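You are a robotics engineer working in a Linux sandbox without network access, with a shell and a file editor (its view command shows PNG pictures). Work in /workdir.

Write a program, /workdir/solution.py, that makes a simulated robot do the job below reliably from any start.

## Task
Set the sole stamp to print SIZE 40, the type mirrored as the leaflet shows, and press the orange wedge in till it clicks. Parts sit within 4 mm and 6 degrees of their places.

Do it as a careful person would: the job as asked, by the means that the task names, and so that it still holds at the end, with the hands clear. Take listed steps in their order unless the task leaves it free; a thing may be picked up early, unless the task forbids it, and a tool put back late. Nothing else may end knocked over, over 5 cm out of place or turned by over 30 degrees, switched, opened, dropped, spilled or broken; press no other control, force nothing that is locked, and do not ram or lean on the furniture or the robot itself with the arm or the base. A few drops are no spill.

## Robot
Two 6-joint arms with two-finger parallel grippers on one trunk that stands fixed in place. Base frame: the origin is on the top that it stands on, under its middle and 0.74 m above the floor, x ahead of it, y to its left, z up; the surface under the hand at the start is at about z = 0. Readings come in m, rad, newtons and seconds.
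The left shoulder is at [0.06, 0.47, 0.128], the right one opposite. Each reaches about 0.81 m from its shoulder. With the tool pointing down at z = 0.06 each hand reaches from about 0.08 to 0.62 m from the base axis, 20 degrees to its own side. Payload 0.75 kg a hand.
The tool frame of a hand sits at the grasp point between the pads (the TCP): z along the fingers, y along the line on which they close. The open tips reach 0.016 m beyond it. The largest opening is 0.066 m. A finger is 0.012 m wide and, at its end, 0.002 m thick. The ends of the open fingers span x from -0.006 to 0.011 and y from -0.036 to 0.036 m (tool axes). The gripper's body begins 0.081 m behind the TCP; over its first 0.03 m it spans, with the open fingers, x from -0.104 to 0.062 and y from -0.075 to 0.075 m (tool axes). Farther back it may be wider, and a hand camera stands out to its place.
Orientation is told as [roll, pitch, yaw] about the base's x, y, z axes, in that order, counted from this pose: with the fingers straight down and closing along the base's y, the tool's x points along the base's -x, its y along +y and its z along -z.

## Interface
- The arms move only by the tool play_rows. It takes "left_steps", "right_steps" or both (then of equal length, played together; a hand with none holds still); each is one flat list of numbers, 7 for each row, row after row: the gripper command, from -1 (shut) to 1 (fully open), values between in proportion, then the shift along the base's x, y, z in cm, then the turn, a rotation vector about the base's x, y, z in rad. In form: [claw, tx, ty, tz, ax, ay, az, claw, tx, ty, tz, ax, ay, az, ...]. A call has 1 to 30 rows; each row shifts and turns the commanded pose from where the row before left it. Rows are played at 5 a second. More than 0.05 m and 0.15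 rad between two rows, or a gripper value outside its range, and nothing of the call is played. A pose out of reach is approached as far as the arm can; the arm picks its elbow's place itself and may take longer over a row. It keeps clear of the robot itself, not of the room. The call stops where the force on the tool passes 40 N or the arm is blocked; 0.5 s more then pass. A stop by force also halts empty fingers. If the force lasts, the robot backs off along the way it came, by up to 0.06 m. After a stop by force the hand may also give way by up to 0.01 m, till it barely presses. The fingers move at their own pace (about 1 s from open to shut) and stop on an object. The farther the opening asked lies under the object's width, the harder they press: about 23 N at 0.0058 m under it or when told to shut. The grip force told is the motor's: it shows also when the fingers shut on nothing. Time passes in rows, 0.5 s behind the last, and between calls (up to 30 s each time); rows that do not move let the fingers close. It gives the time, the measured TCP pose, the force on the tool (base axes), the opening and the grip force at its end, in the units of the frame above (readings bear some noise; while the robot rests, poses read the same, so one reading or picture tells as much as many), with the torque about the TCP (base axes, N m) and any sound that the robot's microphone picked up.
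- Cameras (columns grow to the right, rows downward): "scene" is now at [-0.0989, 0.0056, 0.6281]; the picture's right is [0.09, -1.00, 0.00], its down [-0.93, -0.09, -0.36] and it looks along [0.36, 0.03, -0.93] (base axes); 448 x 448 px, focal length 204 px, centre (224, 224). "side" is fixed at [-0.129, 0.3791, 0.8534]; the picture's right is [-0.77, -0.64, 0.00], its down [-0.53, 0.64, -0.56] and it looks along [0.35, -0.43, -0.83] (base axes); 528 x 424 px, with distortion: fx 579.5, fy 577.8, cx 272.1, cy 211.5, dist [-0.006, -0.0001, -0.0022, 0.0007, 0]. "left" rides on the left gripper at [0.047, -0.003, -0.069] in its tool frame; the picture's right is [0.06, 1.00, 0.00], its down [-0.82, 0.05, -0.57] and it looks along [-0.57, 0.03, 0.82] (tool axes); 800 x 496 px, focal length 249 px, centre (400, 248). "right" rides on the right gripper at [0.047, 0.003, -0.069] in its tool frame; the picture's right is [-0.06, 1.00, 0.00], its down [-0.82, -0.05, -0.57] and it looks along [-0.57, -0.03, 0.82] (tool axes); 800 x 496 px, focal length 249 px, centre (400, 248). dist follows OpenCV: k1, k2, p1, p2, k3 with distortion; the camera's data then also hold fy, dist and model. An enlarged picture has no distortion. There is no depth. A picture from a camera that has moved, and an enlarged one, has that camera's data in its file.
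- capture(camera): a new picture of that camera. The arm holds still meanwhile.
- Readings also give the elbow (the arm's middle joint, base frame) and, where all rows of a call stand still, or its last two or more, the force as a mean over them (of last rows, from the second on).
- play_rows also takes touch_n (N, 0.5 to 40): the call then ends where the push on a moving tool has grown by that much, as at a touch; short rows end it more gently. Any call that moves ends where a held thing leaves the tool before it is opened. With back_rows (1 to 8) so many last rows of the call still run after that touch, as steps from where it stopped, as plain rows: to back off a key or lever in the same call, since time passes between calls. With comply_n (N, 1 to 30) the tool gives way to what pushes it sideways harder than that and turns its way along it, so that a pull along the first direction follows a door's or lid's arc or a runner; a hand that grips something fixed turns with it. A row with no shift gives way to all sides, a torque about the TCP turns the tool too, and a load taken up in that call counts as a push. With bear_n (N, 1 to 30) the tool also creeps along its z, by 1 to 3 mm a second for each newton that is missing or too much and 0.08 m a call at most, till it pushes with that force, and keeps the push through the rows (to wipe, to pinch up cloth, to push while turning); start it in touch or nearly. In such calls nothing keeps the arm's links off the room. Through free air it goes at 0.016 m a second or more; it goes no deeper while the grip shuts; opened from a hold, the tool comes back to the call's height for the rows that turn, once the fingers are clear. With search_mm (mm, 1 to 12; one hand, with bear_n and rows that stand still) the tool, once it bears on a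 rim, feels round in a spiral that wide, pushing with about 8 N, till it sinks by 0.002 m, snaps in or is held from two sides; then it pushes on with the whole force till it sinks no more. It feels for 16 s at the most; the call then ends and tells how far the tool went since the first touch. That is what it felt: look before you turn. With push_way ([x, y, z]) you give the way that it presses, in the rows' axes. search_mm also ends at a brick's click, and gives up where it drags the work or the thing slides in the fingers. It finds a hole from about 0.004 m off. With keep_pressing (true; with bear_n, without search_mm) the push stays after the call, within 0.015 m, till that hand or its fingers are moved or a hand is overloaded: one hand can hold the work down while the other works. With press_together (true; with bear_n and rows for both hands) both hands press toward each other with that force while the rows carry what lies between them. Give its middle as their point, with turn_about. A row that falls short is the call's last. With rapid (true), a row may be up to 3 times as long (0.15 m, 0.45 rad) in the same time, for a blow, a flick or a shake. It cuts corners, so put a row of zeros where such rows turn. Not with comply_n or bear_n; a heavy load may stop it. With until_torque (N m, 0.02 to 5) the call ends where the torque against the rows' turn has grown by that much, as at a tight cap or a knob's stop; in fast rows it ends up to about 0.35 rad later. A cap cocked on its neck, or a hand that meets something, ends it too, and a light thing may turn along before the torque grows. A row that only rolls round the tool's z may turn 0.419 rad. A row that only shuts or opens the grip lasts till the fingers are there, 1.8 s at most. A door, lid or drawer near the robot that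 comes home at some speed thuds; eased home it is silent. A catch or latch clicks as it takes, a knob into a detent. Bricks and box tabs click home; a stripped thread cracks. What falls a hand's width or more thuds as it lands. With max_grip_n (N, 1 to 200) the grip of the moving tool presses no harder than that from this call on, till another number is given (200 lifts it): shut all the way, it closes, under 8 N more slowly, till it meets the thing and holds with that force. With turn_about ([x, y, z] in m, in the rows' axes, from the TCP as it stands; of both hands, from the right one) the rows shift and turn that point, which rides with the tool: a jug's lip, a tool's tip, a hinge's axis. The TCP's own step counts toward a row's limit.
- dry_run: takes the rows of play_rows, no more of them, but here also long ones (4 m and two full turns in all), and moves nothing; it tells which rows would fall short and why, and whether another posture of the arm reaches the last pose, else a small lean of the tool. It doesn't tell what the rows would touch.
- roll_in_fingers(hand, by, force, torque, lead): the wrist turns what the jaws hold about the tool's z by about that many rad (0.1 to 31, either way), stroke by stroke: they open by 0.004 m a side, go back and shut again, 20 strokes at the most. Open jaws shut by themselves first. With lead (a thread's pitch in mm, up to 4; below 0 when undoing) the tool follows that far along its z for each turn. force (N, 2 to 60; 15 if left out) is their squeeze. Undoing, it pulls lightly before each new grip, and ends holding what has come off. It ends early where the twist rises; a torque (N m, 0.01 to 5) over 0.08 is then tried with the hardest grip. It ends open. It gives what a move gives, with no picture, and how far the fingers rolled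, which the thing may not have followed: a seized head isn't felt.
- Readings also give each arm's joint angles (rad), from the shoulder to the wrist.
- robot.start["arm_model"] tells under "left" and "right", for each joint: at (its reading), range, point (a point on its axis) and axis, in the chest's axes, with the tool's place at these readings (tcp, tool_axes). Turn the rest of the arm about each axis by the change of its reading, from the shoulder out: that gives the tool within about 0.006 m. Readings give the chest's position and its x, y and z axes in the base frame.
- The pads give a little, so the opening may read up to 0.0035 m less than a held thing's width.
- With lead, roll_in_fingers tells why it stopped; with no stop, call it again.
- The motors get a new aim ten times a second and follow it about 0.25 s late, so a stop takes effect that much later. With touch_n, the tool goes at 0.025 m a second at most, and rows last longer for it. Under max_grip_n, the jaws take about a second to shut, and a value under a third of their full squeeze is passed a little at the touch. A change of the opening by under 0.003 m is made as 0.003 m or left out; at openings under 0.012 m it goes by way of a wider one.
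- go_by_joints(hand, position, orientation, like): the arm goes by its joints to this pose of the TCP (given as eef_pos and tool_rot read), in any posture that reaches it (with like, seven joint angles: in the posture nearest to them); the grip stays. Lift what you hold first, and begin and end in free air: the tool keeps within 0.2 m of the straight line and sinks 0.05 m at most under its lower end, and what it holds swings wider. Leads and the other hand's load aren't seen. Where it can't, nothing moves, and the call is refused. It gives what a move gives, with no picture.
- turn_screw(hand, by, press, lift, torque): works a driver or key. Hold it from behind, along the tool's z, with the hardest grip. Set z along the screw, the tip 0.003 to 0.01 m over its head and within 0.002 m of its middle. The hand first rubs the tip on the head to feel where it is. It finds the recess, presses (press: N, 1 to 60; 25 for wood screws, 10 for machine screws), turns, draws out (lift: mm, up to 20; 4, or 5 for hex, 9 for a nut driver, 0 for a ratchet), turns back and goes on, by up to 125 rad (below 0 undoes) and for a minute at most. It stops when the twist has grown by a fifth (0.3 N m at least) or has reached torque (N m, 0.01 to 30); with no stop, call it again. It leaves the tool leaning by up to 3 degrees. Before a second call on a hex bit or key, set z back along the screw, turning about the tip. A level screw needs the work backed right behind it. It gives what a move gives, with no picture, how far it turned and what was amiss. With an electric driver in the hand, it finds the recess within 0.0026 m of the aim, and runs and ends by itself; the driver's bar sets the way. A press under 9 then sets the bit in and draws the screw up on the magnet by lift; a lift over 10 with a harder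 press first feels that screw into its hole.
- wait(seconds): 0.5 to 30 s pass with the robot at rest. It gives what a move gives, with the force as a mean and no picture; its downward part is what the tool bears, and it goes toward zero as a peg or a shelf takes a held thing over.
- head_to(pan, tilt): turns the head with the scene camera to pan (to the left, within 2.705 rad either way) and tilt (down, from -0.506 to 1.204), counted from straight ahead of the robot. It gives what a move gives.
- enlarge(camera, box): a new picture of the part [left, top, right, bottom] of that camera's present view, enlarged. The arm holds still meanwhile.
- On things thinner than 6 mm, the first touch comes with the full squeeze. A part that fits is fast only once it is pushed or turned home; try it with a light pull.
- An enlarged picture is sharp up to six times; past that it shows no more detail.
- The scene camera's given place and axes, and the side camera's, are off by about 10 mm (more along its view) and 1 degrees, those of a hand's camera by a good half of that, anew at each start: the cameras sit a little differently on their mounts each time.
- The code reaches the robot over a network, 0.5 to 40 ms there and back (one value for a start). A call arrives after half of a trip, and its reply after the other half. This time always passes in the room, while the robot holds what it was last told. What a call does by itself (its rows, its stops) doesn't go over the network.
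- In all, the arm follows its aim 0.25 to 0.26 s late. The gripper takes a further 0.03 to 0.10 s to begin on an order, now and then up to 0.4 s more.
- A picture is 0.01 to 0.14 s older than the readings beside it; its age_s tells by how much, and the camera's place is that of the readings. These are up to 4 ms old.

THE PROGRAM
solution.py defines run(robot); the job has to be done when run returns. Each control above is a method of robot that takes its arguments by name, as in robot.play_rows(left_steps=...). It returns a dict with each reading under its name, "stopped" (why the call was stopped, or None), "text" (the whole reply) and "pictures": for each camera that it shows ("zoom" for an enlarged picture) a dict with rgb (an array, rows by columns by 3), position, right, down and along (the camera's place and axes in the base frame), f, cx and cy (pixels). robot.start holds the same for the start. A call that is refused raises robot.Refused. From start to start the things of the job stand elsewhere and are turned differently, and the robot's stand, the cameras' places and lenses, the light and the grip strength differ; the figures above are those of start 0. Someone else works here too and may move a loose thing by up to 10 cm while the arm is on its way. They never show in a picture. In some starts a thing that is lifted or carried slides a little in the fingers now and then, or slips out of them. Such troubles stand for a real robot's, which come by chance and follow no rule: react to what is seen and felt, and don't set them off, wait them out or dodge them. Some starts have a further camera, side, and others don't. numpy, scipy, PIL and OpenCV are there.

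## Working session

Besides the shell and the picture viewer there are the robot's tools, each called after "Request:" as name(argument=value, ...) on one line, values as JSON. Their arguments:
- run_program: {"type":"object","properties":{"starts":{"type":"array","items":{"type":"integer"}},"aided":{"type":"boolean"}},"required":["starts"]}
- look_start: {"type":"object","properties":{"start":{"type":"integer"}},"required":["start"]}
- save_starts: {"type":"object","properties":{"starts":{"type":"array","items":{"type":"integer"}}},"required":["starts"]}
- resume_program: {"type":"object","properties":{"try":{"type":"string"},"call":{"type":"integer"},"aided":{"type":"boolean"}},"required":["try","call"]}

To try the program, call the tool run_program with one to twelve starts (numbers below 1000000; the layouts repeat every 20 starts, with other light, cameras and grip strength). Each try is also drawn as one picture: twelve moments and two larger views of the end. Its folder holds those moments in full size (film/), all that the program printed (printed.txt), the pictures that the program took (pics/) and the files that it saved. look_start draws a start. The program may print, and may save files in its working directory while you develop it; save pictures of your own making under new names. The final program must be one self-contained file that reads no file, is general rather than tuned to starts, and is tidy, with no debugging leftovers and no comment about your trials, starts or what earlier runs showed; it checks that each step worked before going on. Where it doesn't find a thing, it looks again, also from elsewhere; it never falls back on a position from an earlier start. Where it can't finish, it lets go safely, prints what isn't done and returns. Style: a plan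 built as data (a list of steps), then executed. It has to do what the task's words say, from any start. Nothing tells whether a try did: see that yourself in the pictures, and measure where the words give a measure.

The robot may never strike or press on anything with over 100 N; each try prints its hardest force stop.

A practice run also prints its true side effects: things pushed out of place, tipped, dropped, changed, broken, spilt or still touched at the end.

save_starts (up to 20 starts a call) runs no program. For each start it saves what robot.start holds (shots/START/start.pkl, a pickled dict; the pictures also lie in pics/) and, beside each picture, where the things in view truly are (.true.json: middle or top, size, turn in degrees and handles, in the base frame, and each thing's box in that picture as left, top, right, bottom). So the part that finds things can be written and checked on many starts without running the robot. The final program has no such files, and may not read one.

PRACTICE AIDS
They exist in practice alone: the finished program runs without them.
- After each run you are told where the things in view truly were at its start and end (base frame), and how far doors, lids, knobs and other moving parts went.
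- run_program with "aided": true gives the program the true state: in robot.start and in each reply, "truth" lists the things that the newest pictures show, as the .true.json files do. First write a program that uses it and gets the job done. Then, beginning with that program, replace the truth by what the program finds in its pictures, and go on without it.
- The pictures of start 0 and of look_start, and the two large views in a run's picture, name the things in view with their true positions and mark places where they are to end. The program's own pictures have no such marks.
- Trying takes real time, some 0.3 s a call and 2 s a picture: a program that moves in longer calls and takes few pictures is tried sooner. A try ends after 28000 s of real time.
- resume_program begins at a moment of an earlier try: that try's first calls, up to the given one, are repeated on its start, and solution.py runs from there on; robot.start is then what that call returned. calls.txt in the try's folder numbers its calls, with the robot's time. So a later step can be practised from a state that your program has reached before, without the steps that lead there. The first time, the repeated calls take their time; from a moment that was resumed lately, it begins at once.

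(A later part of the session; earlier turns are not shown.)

```bash
cd /workdir; cat src/k_plan.py; cat src/j_job.py
```

```text
# ---------------------------------------------------------------- the plan

@dataclass(eq=False)
class Step:
    """act(job) makes one attempt, and done(job) tells whether the aim holds; troubles use up further attempts."""

    aim: str
    act: object
    done: object
    attempts: int = 8


def setting(name):
    return Step(f"set the {name} into the holder", lambda job: job.move_part(name),
                lambda job: job.locked() or job.is_set(name), 30)


PLAN = [
    Step("calibrate the cameras and arms", Job.calibrate, Job.calibrated),
    Step("take a fallen part off the holder", Job.clear_holder, lambda job: not job.holder_suspect(), 16),
    *map(setting, TYPE),
    Step("check the type", lambda job: job.check_row(TYPE), lambda job: job.checked >= len(TYPE), 12),
    setting("wedge"),
    Step("press the wedge in till it clicks", Job.press_wedge, Job.locked),
    Step("check the locked row", lambda job: job.check_row(ROW), lambda job: job.checked == len(ROW), 4),
    Step("take the hands clear", Job.clear_hands, Job.hands_clear),
]


def attempt(job, action):
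    """Carry out an action; gives the trouble that it met, if any."""
    try:
        action(job)
    except (Trouble, job.robot.Refused) as trouble:
        print("Trouble:", trouble)
        return trouble
    return None


def run(robot):
    """Work on the first step whose aim does not hold, till all do or that step's attempts are used up."""
    job = Job(robot)
    left = {step: step.attempts for step in PLAN}
    while (step := next((step for step in PLAN if not step.done(job)), None)) and left[step] > 0:
        left[step] -= 1
        if trouble := attempt(job, step.act):
            left[step] -= 8 if isinstance(trouble, Missing) else 1
            for _ in range(3):
                if not attempt(job, Job.recover):
                    break
    if step:
        attempt(job, Job.let_go)
        attempt(job, Job.clear_hands)
        print("Not done:", "; ".join(step.aim for step in PLAN if not step.done(job)))
    else:
        print("Done: the type is set and the wedge has clicked in.")


# ---------------------------------------------------------------- the job

TOUCH, MOST_PUSH = 6.0, 28.0


@dataclass
class Load:
    """A piece in a hand: the tool's pose in the piece's frame, and one at which it can safely be let go."""

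    piece: Piece
    grip: Grip
    hold: np.ndarray
    safe_place: np.ndarray


class Job(Observer):
    def __init__(self, robot):
        super().__init__(robot)
        self.load = None
        self.checked = self.presses = 0
        self.move_failed = False
        self.failed_grips = {}

    def find(self, name):
        """The piece of this name, after as many close looks as it takes to be sure of it."""
        for _ in range(8):
            if not self.world.piece(name):
                self.search(name)
            piece = self.world.piece(name)
            if self.settled(piece):
                break
            self.inspect(piece)
        return piece

    def settled(self, piece):
        """Whether more looks at a piece are not worth while."""
        return self.world.sure_of(piece) or piece.looks >= 3

    def is_set(self, name):
        piece = self.world.piece(name)
        return self.world.seated(piece) and self.settled(piece)

    def locked(self):
        """Whether a click was heard since the type was found to be right."""
        return self.checked >= len(TYPE) and any(arm.clicks for arm in self.arms)

    def move_part(self, name):
        """Bring a part one grip nearer to its place."""
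        self.move_failed = True
        piece = self.find(name)
        if not self.is_set(name):
            failed = self.failed_grips.setdefault(name, [])
            grip = Planner(self.world, self.arms, piece, failed).next_grip()
            failed.append(piece.T @ grip.hold)
            if self.approach(piece, grip) and not self.is_set(name):
                self.pick_up(piece, grip)
                (self.insert if grip.into_slot else self.set_down)(piece, grip)
                failed.clear()
        self.move_failed = False

    def approach(self, piece, grip):
        """Hover over a piece and read it again; tells whether the grip still suits it."""
        arm, part, before = grip.arm, piece.model, piece.T
        load = (part, grip.hold)

        def free():
            return room(arm, self.world.obstacles(without=piece), piece.T @ grip.hold, [grip.opening], load, 0.0)

        planned = free()
        arm.opening = grip.opening
        self.travel(arm, raised(piece.T @ grip.hold))
        self.examine(arm, piece)
        return (piece.model is part and close_to(piece.T, before, 15 * MM, 20 * DEG)
                and free() > min(planned, LEAST_ROOM) - 0.7 * MM)

    def pick_up(self, piece, grip):
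        arm, goal = grip.arm, piece.T @ grip.hold
        top = apply(piece.T, piece.model.corners)[:, 2].max()
        arm.settle(raised(goal, height=top + 7 * MM), 1.2 * MM, 3 * MM)
        arm.glide(goal, 4 * MM, free=False)
        if arm.miss(goal)[2] < 6 * MM or arm.force[2] < TOUCH:
            arm.settle(goal, 1.5 * MM, tries=2)
        if arm.miss(goal)[2] > 4.5 * MM:
            raise Trouble(f"the fingers met something on their way down to the {piece.model.name}")
        inside = inv(arm.T) @ piece.T
        closing = inside[:3, :3] @ grip.hold[:3, 1]
        hold = inv(pose(turn_onto(closing, Y) @ inside[:3, :3], inside[:3, 3] * (1, 0, 1)))
        self.load = Load(piece, grip, hold, arm.T)
        self.checked = min(self.checked, ROW.index(piece.model.name))
        arm.open_to(0.0, grip.width)
        arm.glide(raised(goal, (piece.model, hold)))

    def look_at_load(self, zoom):
        """Refit the carried piece in a new shot; gives the shot and the hold."""
        load, arm = self.load, self.load.grip.arm
        shot = arm.look(apply(arm.T @ inv(load.hold), (0, 0, 0)), zoom)
        load.hold = self.refit_load(shot, arm.T, load.piece.model, load.hold)
        load.piece.move_to(arm.T @ inv(load.hold))
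        return shot, load.hold

    def make_sure_of_room(self, goal, least):
        arm, piece = self.load.grip.arm, self.load.piece
        if room(arm, self.world.obstacles(without=piece), goal, [arm.gap], spare=-0.03) < least:
            raise Trouble(f"the {piece.model.name} has slid too far in the fingers")

    def release(self, opening, resting):
        """Open the fingers, leaving the piece at that pose, and draw the hand up."""
        arm, piece = self.load.grip.arm, self.load.piece
        arm.open_to(opening)
        self.load = None
        piece.move_to(resting)
        arm.glide(raised(arm.T, height=CRUISE + 8 * MM))

    def set_down(self, piece, grip):
        arm, hold = grip.arm, self.load.hold
        self.travel(arm, raised(grip.target @ hold, (piece.model, hold)), piece, hold)
        _, hold = self.look_at_load(2.5)
        goal = grip.target @ hold
        self.make_sure_of_room(goal, 0.0)
        arm.settle(shifted(goal, 8 * MM * Z), 3 * MM, 2 * MM)
        arm.glide(shifted(goal, -2 * MM * Z), 3 * MM, free=False)
        piece.looks = 0
        self.release(grip.opening, shifted(grip.target, arm.miss(goal)[:3] * (1, 1, 0)))

    def insert(self, piece, grip):
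        world, arm, hold, name, size = self.world, grip.arm, self.load.hold, piece.model.name, piece.model.size
        low, high = free_span(world, piece)
        entry = low + size[0] / 2 + np.clip((high - low - size[0]) / 2, 0, ENTRY_GAP)
        spin = np.pi * round(heading(inv(world.holder.T) @ grip.target) / np.pi)

        def slot_pose(x, foot):
            """The piece's pose with its middle at x and its foot so high over the slot's mouth."""
            return world.holder.T @ level_pose(x, 0, foot + size[2] / 2, spin)

        def reached():
            return (inv(world.holder.T) @ arm.T @ inv(hold))[0, 3]

        self.travel(arm, raised(slot_pose(entry, 0) @ hold, (piece.model, hold)), piece, hold)
        down = SEAT_LIFT - HOLDER.slot[2]
        for _ in range(4):
            for sideways, least_room in ((3 * MM, -2.5 * MM), (1.1 * MM, -1 * MM)):
                shot, hold = self.look_at_load(1.6)
                self.refit_holder(shot)
                goal = slot_pose(entry, down) @ hold
                self.make_sure_of_room(goal, least_room)
                arm.settle(slot_pose(entry, 5 * MM) @ hold, sideways, 2.5 * MM, 4)
            arm.glide(goal, 3 * MM, free=False)
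            if arm.miss(goal)[2] < 6 * MM:
                break
            arm.glide(raised(goal, (piece.model, hold)))
        else:
            world.forget_neighbour(name)
            raise Trouble(f"the {name} does not enter the slot")
        if name != "wedge":
            arm.settle(goal, 3 * MM, tries=2)
            arm.glide(slot_pose(place_of(name) - 2 * MM, down) @ hold, 2 * MM, free=False)
            # Let go while it hangs and presses on its neighbour, a thin piece would spring back and topple.
            arm.glide(slot_pose(reached() + 1 * MM, -HOLDER.slot[2] - 0.5 * MM) @ hold, 2 * MM, free=False)
        self.release(size[1] + 10 * MM, slot_pose(max(reached(), place_of(name)), -HOLDER.slot[2]))
        world.close_up(piece)
        self.examine(arm, piece)

    def holder_suspect(self):
        """Whether a failed move has left a part missing, or lying on the holder and not in its place."""
        return self.move_failed and not self.locked() and any(
            piece is None or self.world.astray(piece) for piece in map(self.world.piece, ROW))

    def clear_holder(self):
        """Take off what has fallen onto the holder; where it lies down in the slot, its neighbour goes first."""
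        world, self.move_failed = self.world, False
        world.pieces = [piece for piece in world.pieces if not world.astray(piece)]
        outline = self.fallen(world.holder.T[:3, 3])
        outline = None if outline is None else self.fallen(outline.mean(axis=0))
        if outline is not None:
            along, across, _ = apply(inv(world.holder.T), outline).T
            near = [piece for piece in world.in_slot()
                    if np.abs(along - world.in_holder(piece)[0, 3]).min() < piece.model.size[0] / 2 + 16 * MM]
            if near and np.abs(across).max() < HOLDER.slot[1] + 3 * MM:
                self.set_aside(near[0])
            else:
                self.pinch_off(outline)
        self.survey()

    def set_aside(self, piece):
        grip = Planner(self.world, self.arms, piece).first_of(2, piece.T, -1.2 * MM)
        if not grip or not self.approach(piece, grip):
            raise Trouble(f"no way to take the {piece.model.name} out again")
        self.pick_up(piece, grip)
        self.set_down(piece, grip)
        self.move_failed = True

    def pinch_off(self, outline):
        """Grip whatever has this outline as it comes, and let it down on the table."""
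        world = self.world
        part = PARTS[next(name for name in ROW if not world.seated(world.piece(name)))]
        height = world.holder.T[2, 3] - HOLDER.slot[2] + part.size[2] / 2
        piece = Piece([Reading(part, level_pose(*outline.mean(axis=0)[:2], height, heading(world.holder.T)), 0)])
        failed = self.failed_grips.setdefault("fallen", [])
        grip = Planner(world, self.arms, piece, failed).blind_grip(outline)
        arm, goal = grip.arm, piece.T @ grip.hold
        failed.append(goal)
        arm.opening = grip.opening
        self.travel(arm, raised(goal))
        arm.settle(raised(goal, height=CRUISE - 6 * MM), 1.2 * MM, 3 * MM)
        arm.glide(goal, 4 * MM, free=False)
        hold = inv(piece.T) @ arm.T
        world.pieces.append(piece)
        self.load = Load(piece, grip, hold, grip.target @ hold)
        self.let_go()

    def check_row(self, names):
        """Read these parts of the row anew, in a view from over the holder."""
        pieces = [self.world.piece(name) for name in names]
        shot = self.look_at_holder(self.world.holder.T[:3, 3], 72 * DEG, 0.17, 2.2)
        for piece in [piece for piece in pieces if piece and self.belies(shot, piece)]:
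            self.inspect(piece)
        if not all(map(self.is_set, names)):
            raise Trouble("the row is not as it should be")
        if not self.locked():
            for arm in self.arms:
                arm.clicks = 0
        self.checked = len(names)

    def press_wedge(self):
        """Push on the wedge, harder and harder, till it clicks; the fingertips stand apart to keep it upright."""
        wedge = self.world.piece("wedge")
        holds = pressing_holds(self.world, self.arms, wedge)
        arm, hold = holds[self.presses % len(holds)]
        self.presses += 1
        arm.opening = 36 * MM
        self.travel(arm, raised(wedge.T @ hold, height=CRUISE + 8 * MM))
        self.examine(arm, wedge)
        if self.is_set("wedge"):
            arm.open_to(PRESS_GAP)
            top = levelled(wedge.T) @ hold
            arm.settle(shifted(top, 6 * MM * Z), 1 * MM, 2 * MM)
            arm.glide(shifted(top, 0.5 * MM * Z), 2 * MM, free=False)
            touch = arm.T
            for _ in range(9):
                if self.locked() or arm.force[2] > MOST_PUSH or norm(arm.miss(touch)[:2]) > 2.5 * MM:
                    break
                arm.push(4.0)
            arm.glide(raised(arm.T, height=CRUISE + 8 * MM), 3 * MM)

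    def hands_clear(self):
        return self.load is None and all(map(self.parked, self.arms))

    def recover(self):
        """After a trouble: get the hands free, and look at everything again."""
        if not self.locked():
            self.checked = 0
        self.let_go()
        if self.calibrated():
            self.survey()

    def let_go(self):
        """Put back what is still in the fingers, and draw the hands up."""
        for arm in self.arms:
            arm.held_width = None
            if not arm.aim_known:
                arm.back_off(CRUISE)
        if self.load:
            self.put_back(self.load)
        for arm in self.arms:
            if apply(arm.T, FINGERTIP)[2] < CRUISE - 5 * MM:
                arm.glide(raised(arm.T))

    def put_back(self, load):
        """Lower a piece at its safe place or, if no way leads there, where it is; then forget it."""
        arm, piece, goal = load.grip.arm, load.piece, load.safe_place
        arm.open_to(0.0)
        holding, there = arm.gap > 5 * MM, norm(arm.miss(goal)[:3]) < 6 * MM
        if holding and not there:
            try:
                self.travel(arm, raised(goal, (piece.model, load.hold)), piece, load.hold)
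            except NoWay:
                corners = apply(arm.T @ inv(load.hold), piece.model.corners)
                goal = shifted(arm.T, Z * (self.world.floor(corners) - corners[:, 2]).max())
            arm.glide(shifted(goal, 2 * MM * Z), 4 * MM, free=False)
        if holding or there:
            arm.open_to(max(load.grip.opening, arm.gap + 6 * MM))
        self.load = None
        self.world.pieces.remove(piece)
```

```bash
cd /workdir; head -60 runs/040_start140/trace.txt | cut -c1-220; echo; cat runs/040_start140/printed.txt | head -20
```

```text
[5] sight head Holder 0.88 1.00 [0. 0. 0. 0. 0. 0.]
[5] sight head Board 0.76 1.00 [0. 0. 0. 0. 0. 0.]
[5] sight head Board 0.75 1.00 [0. 0. 0. 0. 0. 0.] chi 1.5/3
[6]   gap 43.1 asked 43 force 0.0
[7] sight left fingers 0.83 0.98 [  8.3   2.5  -2.9 -22.9   4.1 -78. ] chi 1.9/4
[10] sight left Board 0.94 0.92 [  2.7 -23.2 -13.6 -62.7 -17.9 103.7] chi 2.1/5
[14] sight left Board 0.94 0.89 [ 8.4  6.6  0.1 30.2 11.9 -1.8] chi 4.3/6
[16] sight left Holder 0.86 0.95 [-6.3  4.4  1.6  6.7 -6.2 -5. ] chi 4.5/7
[19] sight left Holder 0.85 1.00 [  2.   -7.7   1.1  10.1 -39.4   6. ] chi 5.4/8
[22] sight left Holder 0.86 1.00 [ -3.4  -0.2   2.8 -10.9 -24.4   3.8] chi 5.8/9 chi 5.8/9
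[22] TROUBLE the views of the landmarks and of the fingers disagree
[22] LETGO None
[27] sight head Holder 0.88 1.00 [0. 0. 0. 0. 0. 0.]
[27] sight head Board 0.77 1.00 [0. 0. 0. 0. 0. 0.]
[27] sight head Board 0.73 1.00 [0. 0. 0. 0. 0. 0.] chi 1.1/3
[28]   gap 43.1 asked 43 force 0.1
[29] sight left fingers 0.83 0.98 [  8.1   3.3  -2.8 -21.5   0.8 -79.1] chi 1.9/4
[32] sight left Board 0.90 0.91 [ -3.  -26.9 -12.9 -61.5 -25.7 101.3] chi 2.2/5
[36] sight left Board 0.94 0.91 [ 8.2  9.   0.4 31.2 14.9 -0.8] chi 4.6/6
[38] sight left Holder 0.84 0.97 [-3.4  5.4  1.4  8.5 -4.7 -0. ] chi 4.9/7
[41] sight left Holder 0.84 1.00 [  3.   -6.5   0.9   9.8 -38.2   6.1] chi 5.7/8
[44] sight left Holder 0.83 1.00 [ -4.4   0.1   2.  -14.2 -32.1   2.2] chi 6.4/9 chi 6.4/9
[44] TROUBLE the views of the landmarks and of the fingers disagree
[44] LETGO None
[49] sight head Holder 0.89 1.00 [0. 0. 0. 0. 0. 0.]
[49] sight head Board 0.77 1.00 [0. 0. 0. 0. 0. 0.]
[49] sight head Board 0.76 1.00 [0. 0. 0. 0. 0. 0.] chi 0.9/3
[50]   gap 43.1 asked 43 force 0.1
[51] sight left fingers 0.98 1.00 [ 13.7   1.  -15.1  -0.2   3.4 -17.5] chi 0.9/4
[54] sight left Board 0.94 0.85 [  0.3 -21.7  -0.9 -44.8 -20.5  41.5] chi 1.0/5
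[57] sight left Board 0.96 0.90 [-1.   1.9  0.   9.2  0.6  1.3] chi 1.0/6
[59] sight left Holder 0.84 0.98 [ -0.6   0.9  -1.1  12.  -14.3  -4.1] chi 1.3/7
[62] sight left Holder 0.84 1.00 [  1.2  -0.4   0.1  -0.1 -14.3   5. ] chi 1.3/8
[65] sight left Holder 0.86 1.00 [ 1.3 -0.2  2.6  0.4 -5.8 -0.7] chi 2.3/9 chi 2.3/9
[66]   gap 43.1 asked 43 force 0.0
[67] sight right fingers 0.99 1.00 [-4.4  1.9  5.7  9.7 -6.8  5.5] chi 2.3/10
[71] sight right Board 0.91 0.82 [  8.9  -8.3   1.9 -27.1 -21.5 -34.2] chi 2.3/11
[75] sight right Board 0.91 0.93 [ 0.6  0.7 -0.5  1.9  0.7  1. ] chi 2.3/12
[77] sight right Holder 0.82 1.00 [ 1.4  1.8  1.4  1.2  7.6 -2.7] chi 2.3/13
[79] sight right Holder 0.88 1.00 [ -0.2  -0.4   0.2   3.2 -16.2  -9. ] chi 2.3/14
[81] sight right Holder 0.95 1.00 [-0.9 -0.8  0.9 -9.  -1.3 -0.6] chi 2.3/15 chi 2.3/15
[81] SEARCH 0
[88]   survey R [ 277.7 -217.1   21. ] up[0 0 1] lean0.0 hd-89.5 R:z+1=0.84 R:y-1=0.45 R:y+1=0.45 True 
[88]   survey Z [ 319.6 -282.7   21. ] up[0 0 1] lean0.0 hd114.7 Z:z+1=0.79 R:y-1=0.48 R:y+1=0.48 True 
[88]   survey E [ 270.  -254.2   21. ] up[0 0 1] lean0.0 hd-37.1 E:z+1=0.82 L:z+1=0.56 S:z+1=0.53 True 
[88]   survey S [ 231.9 -168.6   21. ] up[0 0 1] lean0.0 hd41.5 S:z+1=0.87 S:y+1=0.47 Z:y+1=0.35 True 
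[88]   survey L [ 205.5 -218.    21. ] up[0 0 1] lean0.0 hd-89.8 L:z+1=0.83 L:y-1=0.53 L:y+1=0.53 True 
[88]   survey I [ 272.7 -111.3    5.5] up[-1  0  0] lean0.0 hd-5.2 I:x-1=0.78 7:x+1=0.68 7:x-1=0.68 False 
[88]   survey 3 [199.4 277.1  21. ] up[0 0 1] lean0.0 hd-89.7 3:z+1=0.89 3:z+1=0.88 3:z+1=0.56 True 
[88]   survey 0 [311.  341.9   7.5] up[-1  0  0] lean0.0 hd163.8 0:x-1=0.82 E:x-1=0.76 E:x+1=0.76 True 
[88]   survey 4 [265.4 356.4  13. ] up[0 0 1] lean0.0 hd-25.8 4:z+1=0.86 4:z+1=0.34 4:z-1=0.29 True 
[88]   survey 7 [272.4 223.9  21. ] up[0 0 1] lean0.0 hd-89.0 7:z+1=0.83 7:y-1=0.48 7:y+1=0.48 True 
[88]   survey wedge [309.4 167.7  16. ] up[-1  0  0] lean0.0 hd-149.0 wedge:x-1=0.95 wedge:x+1=0.62 wedge:z-1=0.42 True 
[88]   survey spacer [232.8 242.4  19.5] up[0 0 1] lean0.0 hd86.0 spacer:z+1=0.92 spacer:z+1=0.91 spacer:y-1=0.85 False 
[88] PLAN 0 left down [320. 360.  13.] up[0 0 1] lean0.0 hd61.3 pitch 38 tip [0. 0. 5.] open 30 cost 3.1
[90] examined 0 [310.3 339.2   7.5] up[-1  0  0] lean0.0 hd-106.3 0:x-1=0.84 E:x+1=0.78 E:x-1=0.78 moved [-0.7 -2.7  0.  -0.  -0.   7. ]  
[90]   kept 4 moved [0. 0. 0. 0. 0. 0.]  
[91]   settled [ 0.2 -0.9  0.4 -2.5 -5.5 -7.2]
[92]   contact glide miss [ 0.8 -1.   0.9 -2.4 -3.5 -2.2] F [ 0.9 -1.2  3.7]
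[92]   settled [ 0.8 -1.   0.9 -2.4 -3.5 -2.2]

Trouble: the views of the landmarks and of the fingers disagree
Trouble: the views of the landmarks and of the fingers disagree
Done: the type is set and the wedge has clicked in.
cpu 101
```

```bash
cd /workdir; cat src/g_world.py; cat src/i_looking.py
```

```text
# ---------------------------------------------------------------- what is where

@dataclass(eq=False)
class Thing:
    model: object
    T: np.ndarray

    def move_to(self, T):
        self.T = T


def on_table(model, T):
    return level_pose(*T[:2, 3], model.height, heading(T))


def place_of(name):
    """Where the middle of a part belongs along the slot when the row is tight."""
    before = sum(PARTS[other].size[0] for other in ROW[:ROW.index(name)])
    return before + PARTS[name].size[0] / 2 - HOLDER.slot[0]


class Piece(Thing):
    """A loose block with all the readings that it may have; model and T are those of the likeliest."""

    def __init__(self, readings):
        super().__init__(readings[0].part, readings[0].T)
        self.readings, self.looks = readings, 0

    def move_to(self, T):
        motion = T @ inv(self.T)
        for reading in self.readings:
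            reading.T = motion @ reading.T
        self.T = T

    def score(self, part):
        return max((reading.score for reading in self.readings if reading.part is part), default=-1.0)

    def lead(self):
        """By how much its name beats any other."""
        return self.score(self.model) - max(self.score(part) for part in PARTS.values() if part is not self.model)

    def take_name(self, part):
        best = max((reading for reading in self.readings if reading.part is part), key=lambda reading: reading.score)
        self.model, self.T = part, best.T

    def take_readings(self, readings):
        """Take new readings, marking down those that the earlier ones spoke against; a tie changes nothing."""
        best = max(old.score for old in self.readings)
        for new in readings:
            earlier = [old.score for old in self.readings if old.part is new.part and alike(new.part, old.T, new.T)]
            new.score += 0.6 * max(max(earlier, default=0) - best, -0.3)
            new.score += 0.04 * (new.part is self.model and alike(new.part, self.T, new.T))
        self.readings = readings
        self.take_name(max(readings, key=lambda reading: reading.score).part)


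class World:
    CLEAR_LEAD = 0.15
    UNCALIBRATED = 30 * MM

    def __init__(self):
        self.holder = self.leaflet = None
        self.boards, self.pieces = [], []
        self.doubt = self.UNCALIBRATED

    def floor(self, points):
        """The heights of the table, the boards or the holder under these points."""
        heights = np.zeros(len(points))
        for thing in (self.holder, *self.boards):
            local = apply(inv(thing.T), points)[:, :2]
            for solid in thing.model.solids:
                over = np.all((local > solid.low[:2]) & (local < solid.high[:2]), axis=1)
                heights = np.maximum(heights, over * (thing.model.height + solid.high[2]))
        return heights

    def at_rest(self, part, T, eye):
        """A fitted pose made to agree with gravity, as far as a view from eye leaves its tilt and depth open."""
        T = steadied(T)
        rise = (self.holder.T[2, 3] - HOLDER.height) * Z * (self.floor(T[None, :3, 3])[0] > BOARD.height)
        resting = shifted(come_to_rest(part, shifted(T, -rise), eye - rise, self.floor), rise)
        return resting if norm(resting[:3, 3] - T[:3, 3]) < 0.04 * norm(T[:3, 3] - eye) else T

    def possible(self, readings, shot, piece=None):
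        """The readings brought to rest, without those that reach well into another piece; a gap scores nothing."""
        others = Obstacles([Placed(TABLE, pose(p=-Z))] + [Placed(other.model, other.T, -3 * MM)
                                                          for other in self.pieces if other is not piece])
        kept = []
        for reading in readings:
            thing = Thing(reading.part, self.at_rest(reading.part, reading.T, shot.eye))
            if others.clearance([Placed(thing.model, thing.T)]) > 0:
                gap = (thing.model.name == "spacer" and self.seated(thing)
                       and darker_than_rim(shot, thing.T, self.covers(piece or thing)))
                kept.append(Reading(thing.model, thing.T, 0.0 if gap else reading.score))
        return sorted(kept, key=lambda reading: -reading.score)

    def obstacles(self, without=None):
        return Obstacles([Placed(TABLE, np.eye(4))]
                         + [Placed(solid, self.leaflet.T, 12 * MM + self.doubt) for solid in LEAFLET.solids]
                         + [Placed(solid, thing.T) for thing in (self.holder, *self.boards, *self.pieces)
                            if thing is not without for solid in thing.model.solids])

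    def covers(self, thing):
        """The bodies near a thing that may hide parts of it."""
        near = [(piece.model, piece.T, 0.3 * MM) for piece in self.pieces
                if piece is not thing and norm(piece.T[:3, 3] - thing.T[:3, 3]) < 0.13]
        if isinstance(thing.model, Part):
            near += [(solid, other.T, -0.8 * MM) for other in (self.holder, *self.boards)
                     if norm(other.T[:3, 3] - thing.T[:3, 3]) < 0.16 for solid in other.model.solids]
        return near

    def at_holder(self, piece):
        return self.floor(piece.T[None, :3, 3])[0] > BOARD.height

    def in_holder(self, piece):
        return inv(self.holder.T) @ piece.T

    def in_slot(self):
        return [piece for piece in self.pieces if lowest(piece.model, self.in_holder(piece)) < -3 * MM
                and np.all(np.abs(self.in_holder(piece)[:2, 3]) < HOLDER.slot[:2])]

    def seated(self, piece):
        """Whether a piece stands on the slot's floor, the right way round and near its place in the row."""
        if piece is None or piece.model.name not in ROW:
            return False
        relative, part = self.off_seat(piece), piece.model
        x, y, z = relative[:3, 3]
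        return (alike(part, relative, np.eye(4), 6 * DEG) and -3.5 * MM < x < 7 * MM and abs(y) < 3 * MM
                and -4.5 * MM < z < (9 * MM if part.name == "wedge" else 3.5 * MM))

    def astray(self, piece):
        return self.at_holder(piece) and not self.seated(piece)

    def seat(self, part):
        """A part's pose in the tight row."""
        return self.holder.T @ pose(p=(place_of(part.name), 0, part.size[2] / 2 - HOLDER.slot[2]))

    def off_seat(self, piece):
        return inv(self.seat(piece.model)) @ piece.T

    def close_up(self, piece):
        """Move the pieces that come before this one along the slot, as far as it must have pushed them."""
        for other in filter(self.seated, map(self.piece, ROW[:ROW.index(piece.model.name)])):
            push = max(self.off_seat(other)[0, 3] - self.off_seat(piece)[0, 3], 0)
            other.move_to(shifted(other.T, -push * self.holder.T[:3, 0]))

    def forget_neighbour(self, name):
        """Drop the piece that comes before this one in the row, so that it has to be found anew."""
        self.pieces = [piece for piece in self.pieces if (piece.model.name, name) not in itertools.pairwise(ROW)]

    def move_holder(self, T):
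        """The holder takes along what stands in its slot."""
        riders = [(piece, self.in_holder(piece)) for piece in self.in_slot()]
        self.holder.T = T
        for piece, relative in riders:
            piece.move_to(self.holder.T @ relative)

    def name_pieces(self):
        """Share out the names so that no two pieces bear the same; one good reading outweighs two poor ones."""
        parts = list(PARTS.values())
        scores = np.array([[piece.score(part) for part in parts] for piece in self.pieces]).reshape(-1, len(parts))
        for row, column in zip(*linear_sum_assignment(np.exp(5 * scores), maximize=True)):
            if scores[row, column] > -1:
                self.pieces[row].take_name(parts[column])

    def piece(self, name):
        named = [piece for piece in self.pieces if piece.model.name == name]
        return max(named, key=lambda piece: piece.score(piece.model), default=None)

    def sure_of(self, piece):
        """Whether no reading comes near that would have the piece handled otherwise."""
        taken = [other.model for other in self.pieces if other is not piece and other.lead() > self.CLEAR_LEAD]
        spins = [np.eye(4)] if upward(piece.T)[2] else [np.eye(4), pose(rot(Z * np.pi))]
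        rivals = [reading.score for reading in piece.readings
                  if reading.part not in taken + [piece.model] or reading.part is piece.model
                  and not any(alike(piece.model, piece.T @ spin, reading.T) for spin in spins)]
        return piece.score(piece.model) - max([0.3, *rivals]) > self.CLEAR_LEAD


# ---------------------------------------------------------------- calibration

@dataclass
class Sighting:
    """A fit of a landmark, or of the fingers if thing is None, made with the camera assumed to be there."""

    viewer: object
    q: np.ndarray
    thing: Thing
    camera: np.ndarray
    T: np.ndarray
    weights: np.ndarray


class Calibration:
    """Finds the errors of the arms and the cameras, and the landmarks' places, that suit all sightings."""

    def __init__(self):
        self.sightings = []

    def add(self, viewer, thing, shot, fit):
        sway = np.vstack([np.cross(np.eye(3), fit.T[:3, 3] - shot.eye).T, np.eye(3)])
        wobble = 0.004 if thing is not None and viewer.q is not None else 0.0005
        floor = np.diag(np.r_[[0.4 * MM] * 3, 0.008, 0.008, 0.002] if thing else [0.15 * MM] * 3 + [0.002] * 3) ** 2
        weights = inv(np.linalg.cholesky(fit.covariance + wobble ** 2 * sway @ sway.T + floor))
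        self.sightings.append(Sighting(viewer, viewer.q, thing, shot.camera, fit.T, weights))

    def solve(self):
        """Update all errors and places; gives each sighting's misfit, in units of its own spread."""
        viewers = list(dict.fromkeys(seen.viewer for seen in self.sightings))
        things = list(dict.fromkeys(seen.thing for seen in self.sightings if seen.thing))
        blocks = [viewer.errors for viewer in viewers] + [(*thing.T[:2, 3], heading(thing.T)) for thing in things]
        cuts = np.cumsum([len(values) for values in blocks])[:-1]

        def unpack(x):
            values = np.split(x, cuts)
            places = [level_pose(*place[:2], thing.model.height, place[2])
                      for thing, place in zip(things, values[len(viewers):])]
            return dict(zip(viewers, values)), dict(zip(things, places))

        def misfits(x):
            errors, places = unpack(x)
            rows = []
            for seen in self.sightings:
                own = errors[seen.viewer]
                T = places[seen.thing] if seen.thing else seen.viewer.tool(seen.q, own)
                rows.append(seen.weights @ difference(seen.camera @ inv(seen.viewer.camera(seen.q, own)) @ T, seen.T))
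            return np.concatenate(rows + [errors[viewer] / viewer.ERROR_SPREAD for viewer in viewers])

        solution = least_squares(misfits, np.concatenate(blocks), method="lm", ftol=1e-3)
        errors, places = unpack(solution.x)
        for viewer in viewers:
            viewer.errors = errors[viewer]
        for thing in things:
            thing.T = places[thing]
        return np.linalg.norm(solution.fun[:6 * len(self.sightings)].reshape(-1, 6), axis=1)

    def drop_outliers(self):
        while (misfits := self.solve()).max() > 4.5:
            if self.sightings.pop(misfits.argmax()).thing is None:
                raise Trouble("the views of the landmarks and of the fingers disagree")


# ---------------------------------------------------------------- looking

WORK_MIDDLE = np.array([0.36, 0, 0])
WIDE_VIEW, NEAR_VIEW = 0.62, 0.21
HEAD_TURNS = ((0.0, 1.0), (0.15, 1.12), (-0.15, 0.9))
FINGER_VIEW_GAP = 43 * MM


class Observer:
    """Keeps the picture of the world up to date, moving the arms to look where that is needed."""

    def __init__(self, robot):
        self.robot = robot
        self.arms = [Arm(robot, side) for side in ("left", "right")]
        self.world = World()
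        self.head = None
        self.calibrations = 0

    @staticmethod
    def parked(arm):
        return close_to(arm.T, arm.home, 0.04, 0.15)

    def park(self, arm):
        if not self.parked(arm):
            home = arm.swing(arm.q, arm.joints(arm.home))
            arm.follow(route(arm, self.world.obstacles(), arm.home) if self.world.holder else home)

    def clear_hands(self):
        for arm in self.arms:
            self.park(arm)

    def travel(self, arm, goal, piece=None, hold=None):
        for other in self.arms:
            if other is not arm:
                self.park(other)
        arm.follow(route(arm, self.world.obstacles(without=piece), goal, piece and (piece.model, hold)))

    def overview(self):
        """Find the leaflet in a wide shot; gives the shot and the fits of the holder and the boards in it."""
        shot = self.head.look(WORK_MIDDLE, WIDE_VIEW)
        leaflet, masks = find_leaflet(shot), hues(shot)
        if leaflet.support > 0.55:
            self.world.leaflet = Thing(LEAFLET, on_table(LEAFLET, leaflet.T))
        elif not self.world.leaflet:
            raise Trouble("the leaflet is not in view")
        beside = ~shot.silhouette(LEAFLET.solids, self.world.leaflet.T)
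        holders = find_slabs(shot, HOLDER, (masks["grey"] | masks["brass"]) & beside, (0.17, 0.07))
        return shot, holders[:1], find_slabs(shot, BOARD, masks["brown"] & beside, (0.18, 0.17))

    def calibrate(self):
        """Look at the fingers, the holder and the boards from several sides to learn the robot's errors."""
        world, calibration = self.world, Calibration()
        world.doubt = World.UNCALIBRATED
        self.clear_hands()
        for arm in self.arms:
            arm.errors = np.zeros_like(arm.errors)
        self.head = Head(self.robot, *HEAD_TURNS[self.calibrations % len(HEAD_TURNS)])
        self.calibrations += 1
        shot, holders, boards = self.overview()
        if not holders:
            raise Trouble("the holder is not in view")
        world.holder, world.boards = Thing(HOLDER, holders[0].T), [Thing(BOARD, fit.T) for fit in boards]
        for thing, fit in zip((world.holder, *world.boards), holders + boards):
            calibration.add(self.head, thing, shot, fit)
        calibration.solve()
        for arm in self.arms:
            self.sight_fingers(arm, calibration)
            views = self.views_round(arm, world.holder, 3)
            for board in sorted(world.boards, key=lambda board: norm(board.T[:3, 3] - arm.shoulder))[:1]:
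                views = self.views_round(arm, board, 2 if len(views) == 3 else 3)[::-1] + views
            for thing, T in views:
                self.sight_landmark(arm, thing, T, calibration)
            calibration.drop_outliers()
            if sum(seen.viewer is arm for seen in calibration.sightings) < 4:
                raise Trouble(f"the {arm.side} camera has too few views of the landmarks that agree")
        world.doubt = 0.0

    def calibrated(self):
        return not self.world.doubt
< truncated lines 323-329 >
...               arm.glide(nudged(arm.home, np.r_[0.04, 0, 0, spin * Z]))
            shot = arm.look(apply(arm.T, 6 * MM * Z), 3.0)
            shot.covers = []
            for farther in (0, 14, -14, 26, -24):
                start = shifted(arm.T, farther * MM * shot.camera[:3, 2])
                fit = locate(shot, Fingers(arm.gap), start, stiffness(0.012, 1.5 * DEG), 0.02, 0, 0.08, keep=5)
                if fit.support > least:
                    arm.opening = arm.WIDEST
                    calibration.add(arm, None, shot, fit)
                    calibration.solve()
                    return
        raise Trouble(f"the {arm.side} fingers were not made out")

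    def views_round(self, arm, thing, count):
        """Up to so many tool poses, far apart in their roll, from which to look at a landmark."""
        obstacles = self.world.obstacles()
        for elevation in (68 * DEG, 52 * DEG):
            views = [viewpoint(arm, obstacles, thing.T[:3, 3], bearing, elevation, 0.24)
                     for bearing in np.arange(0, 360, 20) * DEG]
            views = [T for T in views if T is not None and abs(arm.joints(T)[5]) < 2.3]
            if len(views) >= count:
                break
        views.sort(key=lambda T: arm.joints(T)[5])
        picks = np.linspace(0, len(views) - 1, min(count, len(views))).round().astype(int)
        return [(thing, views[k]) for k in picks]

    def sight_landmark(self, arm, thing, T, calibration):
        self.travel(arm, T)
        shot = arm.look(thing.T[:3, 3], 1.7)
        fit = locate(shot, thing.model, thing.T, stiffness(0.03, 4 * DEG), 0.04, 6 * DEG, 0.08, keep=4)
        if fit.support > 0.55 and fit.seen > 0.5:
            calibration.add(arm, thing, shot, fit)
            calibration.solve()

    def survey(self):
        """Bring the landmarks up to date, forget the pieces that have gone and read the new ones."""
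        world = self.world
        self.clear_hands()
        shot, holders, boards = self.overview()
        kept = refine(shot, HOLDER, world.holder.T, LEVEL_PRIOR, (5, 4, 3, 2, 2), world.covers(world.holder))
        holder = max([kept, *holders], key=lambda fit: fit.support + 0.1 * (fit is kept))
        if holder.support > 0.5 and not close_to(on_table(HOLDER, holder.T), world.holder.T, 5 * MM, 2 * DEG):
            world.move_holder(on_table(HOLDER, holder.T))
        for board in world.boards:
            for fit in sorted(boards, key=lambda fit: norm(fit.T[:2, 3] - board.T[:2, 3]))[:1]:
                if 4 * MM < norm(fit.T[:2, 3] - board.T[:2, 3]) < 0.15:
                    board.T = on_table(BOARD, fit.T)
        masks = piece_masks(shot, WORK_MIDDLE)
        world.pieces = [piece for piece in world.pieces if world.seated(piece) or seems_there(shot, masks, piece)]
        points = np.array([point for _, _, point in self.blobs(shot, 0)]).reshape(-1, 3)
        while len(points):
            first = points[np.argmin(points[:, 1])]
            near = np.abs(points - first - (0, 0.09, 0))[:, 1] < 0.1
            near &= points[:, 0] < points[near, 0].min() + 0.22
            self.scan(self.head.look((points[near].min(axis=0) + points[near].max(axis=0)) / 2, NEAR_VIEW))
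            points = points[~near]

    def blobs(self, shot, border):
        """The kind, votes and place of each blob that no known thing accounts for, as the reading goes on."""
        world = self.world
        middle = shot.on_level(shot.size / 2, 0)
        masks = piece_masks(shot, middle)
        masks["brass"] &= ~shot.silhouette([HOLDER.strip], world.holder.T, 2 * MM)
        masks["grey"] = specks(masks["grey"] & ~shot.silhouette(HOLDER.solids, world.holder.T, 3 * MM),
                               (45 * MM * shot.scale_at(middle)) ** 2)
        screens = [(solid, world.leaflet.T, 0.01) for solid in LEAFLET.solids]
        for kind, mask in masks.items():
            passed = np.zeros(mask.shape, np.uint8)
            while kind == "brass" or not world.piece(KINDS[kind][0].name):
                known = np.zeros_like(mask)
                for piece in world.pieces:
                    known |= shot.silhouette([piece.model], piece.T, 2 * MM)
                point = thickest(shot, mask & ~known & (passed == 0))
                if point is None:
                    break
                pixel, scale = shot.project(point), shot.scale_at(point)
                cv2.circle(passed, [int(v) for v in pixel], int(11 * MM * scale) + 1, 1, -1)
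                if (0 < point[0] < 0.57 and abs(point[1]) < 0.53 and shot.inside(pixel, border * scale)
                        and shot.shows(point[None], screens)[0]):
                    yield kind, np.where(known, 0, 2 * mask - 1).astype(np.float32), point

    def scan(self, shot):
        """Add the pieces that a shot shows and that are not known yet."""
        for kind, votes, point in self.blobs(shot, 18 * MM):
            others = self.world.covers(Thing(KINDS[kind][0], pose(p=point)))
            readings = self.world.possible(read_blob(shot, kind, votes, point, self.world.floor, others), shot)
            if readings and readings[0].score > (0.6 if kind == "grey" else 0.35):
                self.world.pieces.append(Piece(readings))
        self.world.name_pieces()

    def search(self, name):
        """Look over the table, with the head's camera and then with the hands', till a part shows up."""
        self.survey()
        for piece in sorted(self.world.pieces, key=lambda piece: piece.score(piece.model))[:2]:
            if not self.world.piece(name) and piece.score(piece.model) < 0.7:
                self.inspect(piece)
        if not self.world.piece(name):
            self.scan(self.look_at_holder(self.world.holder.T[:3, 3], 72 * DEG, 0.17, 1.6))
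            self.clear_hands()
        places = [np.array([x, y, 0]) for y in (0.1, -0.1, 0.3, -0.3, 0.5, -0.5) for x in (0.36, 0.14)]
        for place in places:
            if not self.world.piece(name):
                self.scan(self.head.look(place, NEAR_VIEW))
        for place, bearings in itertools.product(places, ((0, 60, -60, 120), (180, -120, 90, -90))):
            view = None if self.world.piece(name) else self.find_view(place, np.array(bearings) * DEG, 65 * DEG, 0.25)
            if view:
                self.travel(*view)
                self.scan(view[0].look(place, 1.5))
        if not self.world.piece(name):
            raise Missing(f"the {name} is nowhere to be seen")

    def find_view(self, point, bearings, elevation, distance):
        """An arm and a tool pose from which its camera sees a point from the first bearing that can be had."""
        obstacles = self.world.obstacles()
        nearest_first = sorted(self.arms, key=lambda arm: norm(arm.shoulder - point))
        for bearing, arm in itertools.product(bearings, nearest_first):
            T = viewpoint(arm, obstacles, point, bearing, elevation, distance)
            if T is not None:
                return arm, T
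        return None

    def look_at_holder(self, point, elevation, distance, zoom):
        """A shot from over a point on the holder, to which the holder is then refitted."""
        bearings = heading(self.world.holder.T) + np.array([90, -90, 65, -65, 115, -115, 0, 180]) * DEG
        view = self.find_view(point, bearings, elevation, distance)
        if not view:
            raise Trouble("no hand can look over the holder")
        view[0].opening = Arm.WIDEST
        self.travel(*view)
        shot = view[0].look(point, zoom)
        self.refit_holder(shot)
        if not self.world.piece("spacer"):
            self.try_seat(shot, PARTS["spacer"])
        return shot

    def try_seat(self, shot, part):
        """Add a part that its colour does not give away, if its edges show in its place in the row."""
        world, seat = self.world, self.world.seat(part)
        others = world.covers(Thing(part, seat))
        fits = [refine(shot, part, seat, rest_prior(), others=others),
                locate(shot, part, seat, rest_prior(), 4 * MM, 0, 0, others)]
        readings = world.possible([judged(shot, part, fit, others) for fit in fits], shot)
        if readings and readings[0].score > 0.85 and world.seated(piece := Piece(readings)):
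            world.pieces.append(piece)

    def fallen(self, point):
        """The outline of what lies on the holder besides the known pieces, as seen from straight over a point.

        The grey spacer shows there only by being less blue than the holder.
        """
        world, shot = self.world, self.look_at_holder(point, 88 * DEG, 0.15, 1.6)
        scale, free = shot.scale_at(point), ~shot.silhouette([HOLDER.strip], world.holder.T, 1.5 * MM)
        for solid, T, _ in shot.covers + [(piece.model, piece.T, 0) for piece in world.pieces]:
            free &= ~shot.silhouette([solid], T, 1 * MM)
        top, near = (free & shot.silhouette([HOLDER.plain_top], world.holder.T, grow) for grow in (0, 20 * MM))
        masks = piece_masks(shot, point)
        blue = cv2.GaussianBlur(shot.log[..., 2] - shot.log[..., 0], (0, 0), 0.7 * MM * scale)
        grey = top & (blue < np.median(blue[top]) - 0.05) & (world.piece("spacer") is None)
        for mask in (near & (masks["brass"] | masks["orange"]), grey):
            blobs = morph(mask, cv2.MORPH_OPEN, 7 * MM * scale).astype(np.uint8)
            contours = cv2.findContours(blobs, cv2.RETR_EXTERNAL, cv2.CHAIN_APPROX_NONE)[0]
            if contours:
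                return shot.on_level(max(contours, key=cv2.contourArea)[:, 0], world.holder.T[2, 3] + 8 * MM)
        return None

    def inspect(self, piece):
        """Take a close look at a doubtful piece; a type that lies is looked in the face."""
        lying = not upward(piece.T)[2]
        face = np.arctan2(piece.T[1, 2], piece.T[0, 2]) if lying else heading(piece.T)
        bearings = face + (np.array([0, 25, -25, 50, -50, 180, 140, -140, 90, -90]) + 20 * piece.looks) * DEG
        piece.looks += 1
        elevation, distance = (48 * DEG, 0.17) if lying and len(piece.model.strokes) else (62 * DEG, 0.15)
        view = self.find_view(piece.T[:3, 3], bearings, elevation, distance)
        if view:
            view[0].opening = Arm.WIDEST
            self.travel(*view)
            self.examine(view[0], piece)

    def refit_holder(self, shot):
        """Take the holder's pose as this shot has it, so that what the hand does next agrees with the shot.

        A shift counts against a fit, since a view along the slot may show neither end.
        """
        T, others = self.world.holder.T, self.world.covers(self.world.holder)
        prior = stiffness((0.01, 0.01, 3 * MM), (0.5 * DEG, 0.5 * DEG, 3 * DEG))
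        step = 2.5 * MM * shot.scale_at(T[:3, 3])
        fits = [refine(shot, HOLDER, T, prior, (step, step, 0.6 * step, 3, 2), others)]
        fits += [locate(shot, HOLDER, T, prior, radius, 0, 0, others) for radius in (3 * MM, 12 * MM)]
        fit = max(fits, key=lambda fit: fit.support - 0.02 * norm(fit.T[:3, 3] - T[:3, 3]) / MM)
        if fit.support < 0.5:
            raise Trouble("the holder is not where it was")
        self.world.move_holder(fit.T)

    def examine(self, arm, piece):
        """Read a piece, and refit its neighbours, from where the hand is."""
        world = self.world
        shot = arm.look(piece.T[:3, 3], 1.8 if world.at_holder(piece) else 2.5)
        if world.at_holder(piece):
            self.refit_holder(shot)
        if not world.seated(piece) or self.belies(shot, piece):
            self.reread(shot, piece)
        for other in world.pieces:
            if other is not piece and norm(other.T[:3, 3] - piece.T[:3, 3]) < 0.06:
                self.belies(shot, other)
        self.scan(shot)

    def belies(self, shot, piece):
        """Refit a piece close to where it is thought to be; tells whether the shot speaks against that."""
        world, part, others = self.world, piece.model, self.world.covers(piece)
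        outline = Outline(shot, part, piece.T, others)
        if len(outline.points) < 0.3 * outline.expected:
            return False
        step = 2.5 * MM * shot.scale_at(piece.T[:3, 3])
        fit = refine(shot, part, piece.T, rest_prior(), (step, step, 0.6 * step, 3, 2), others)
        best = polished(shot, judged(shot, part, fit, others), others, piece.T)
        best = next(iter(world.possible([best], shot, piece)), replace(best, T=piece.T))
        unseats = world.seated(piece) and not world.seated(Thing(part, best.T))
        if unseats or best.score < (0.55 if kind_of(part) == "grey" else 0.38):
            return True
        piece.move_to(best.T)
        return False

    def reread(self, shot, piece):
        """Read a piece anew near where it is thought to be; if it is not there, forget it."""
        world, kind = self.world, kind_of(piece.model)
        others, prior = world.covers(piece), rest_prior(12 * DEG if lean(piece.T) > 5 * DEG else 1.5 * DEG)
        radius = 5 * MM if world.at_holder(piece) else 12 * MM
        fit = locate(shot, piece.model, piece.T, prior, radius, 8 * DEG, 0, others)
        readings = read_box(shot, kind, piece.model.size, fit.T, prior, others) if fit.support > 0.3 else []
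        if not readings or readings[0].score < 0.5:
            votes = 2 * piece_masks(shot, piece.T[:3, 3])[kind].astype(np.float32) - 1
            for solid, T, _ in others:
                votes[shot.silhouette([solid], T) & isinstance(solid, Part)] = 0
            readings += read_blob(shot, kind, votes, piece.T[:3, 3], world.floor, others)
        readings = world.possible(readings, shot, piece)
        if max((reading.score for reading in readings), default=0) < 0.3:
            world.pieces.remove(piece)
            raise Trouble(f"the {piece.model.name} is not where it was")
        piece.take_readings(readings)

    @staticmethod
    def refit_load(shot, tool, part, hold):
        """The hold as a shot shows it; a part often slides between the pads, but seldom swivels."""
        def prior(swivel):
            spread = stiffness((4 * MM, 0.6 * MM, 3 * MM), (1 * DEG, swivel, 1 * DEG))
            return spread @ np.kron(np.eye(2), tool[:3, :3].T)

        def best_of(fits):
            return max((judged(shot, part, fit) for fit in fits), key=lambda reading: reading.score)

        held, pivot, firm, loose = tool @ inv(hold), tool @ pose(p=FINGERTIP), prior(2 * DEG), prior(8 * DEG)
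        best = best_of([refine(shot, part, held, firm), locate(shot, part, held, firm, 6 * MM, 0, 0)])
        if best.score < 0.5:
            starts = [pivot @ pose(turn(1, swivel * DEG)) @ inv(pivot) @ held
                      for swivel in (0, 15, -15, 30, -30, 50, -50)]
            swivelled = best_of(locate(shot, part, start, loose, 6 * MM, 0, 0) for start in starts)
            best = swivelled if swivelled.score > best.score + 0.33 else best
        if best.score < 0.25:
            raise Trouble(f"the {part.name} was not made out between the fingers")
        return inv(best.T) @ tool
```

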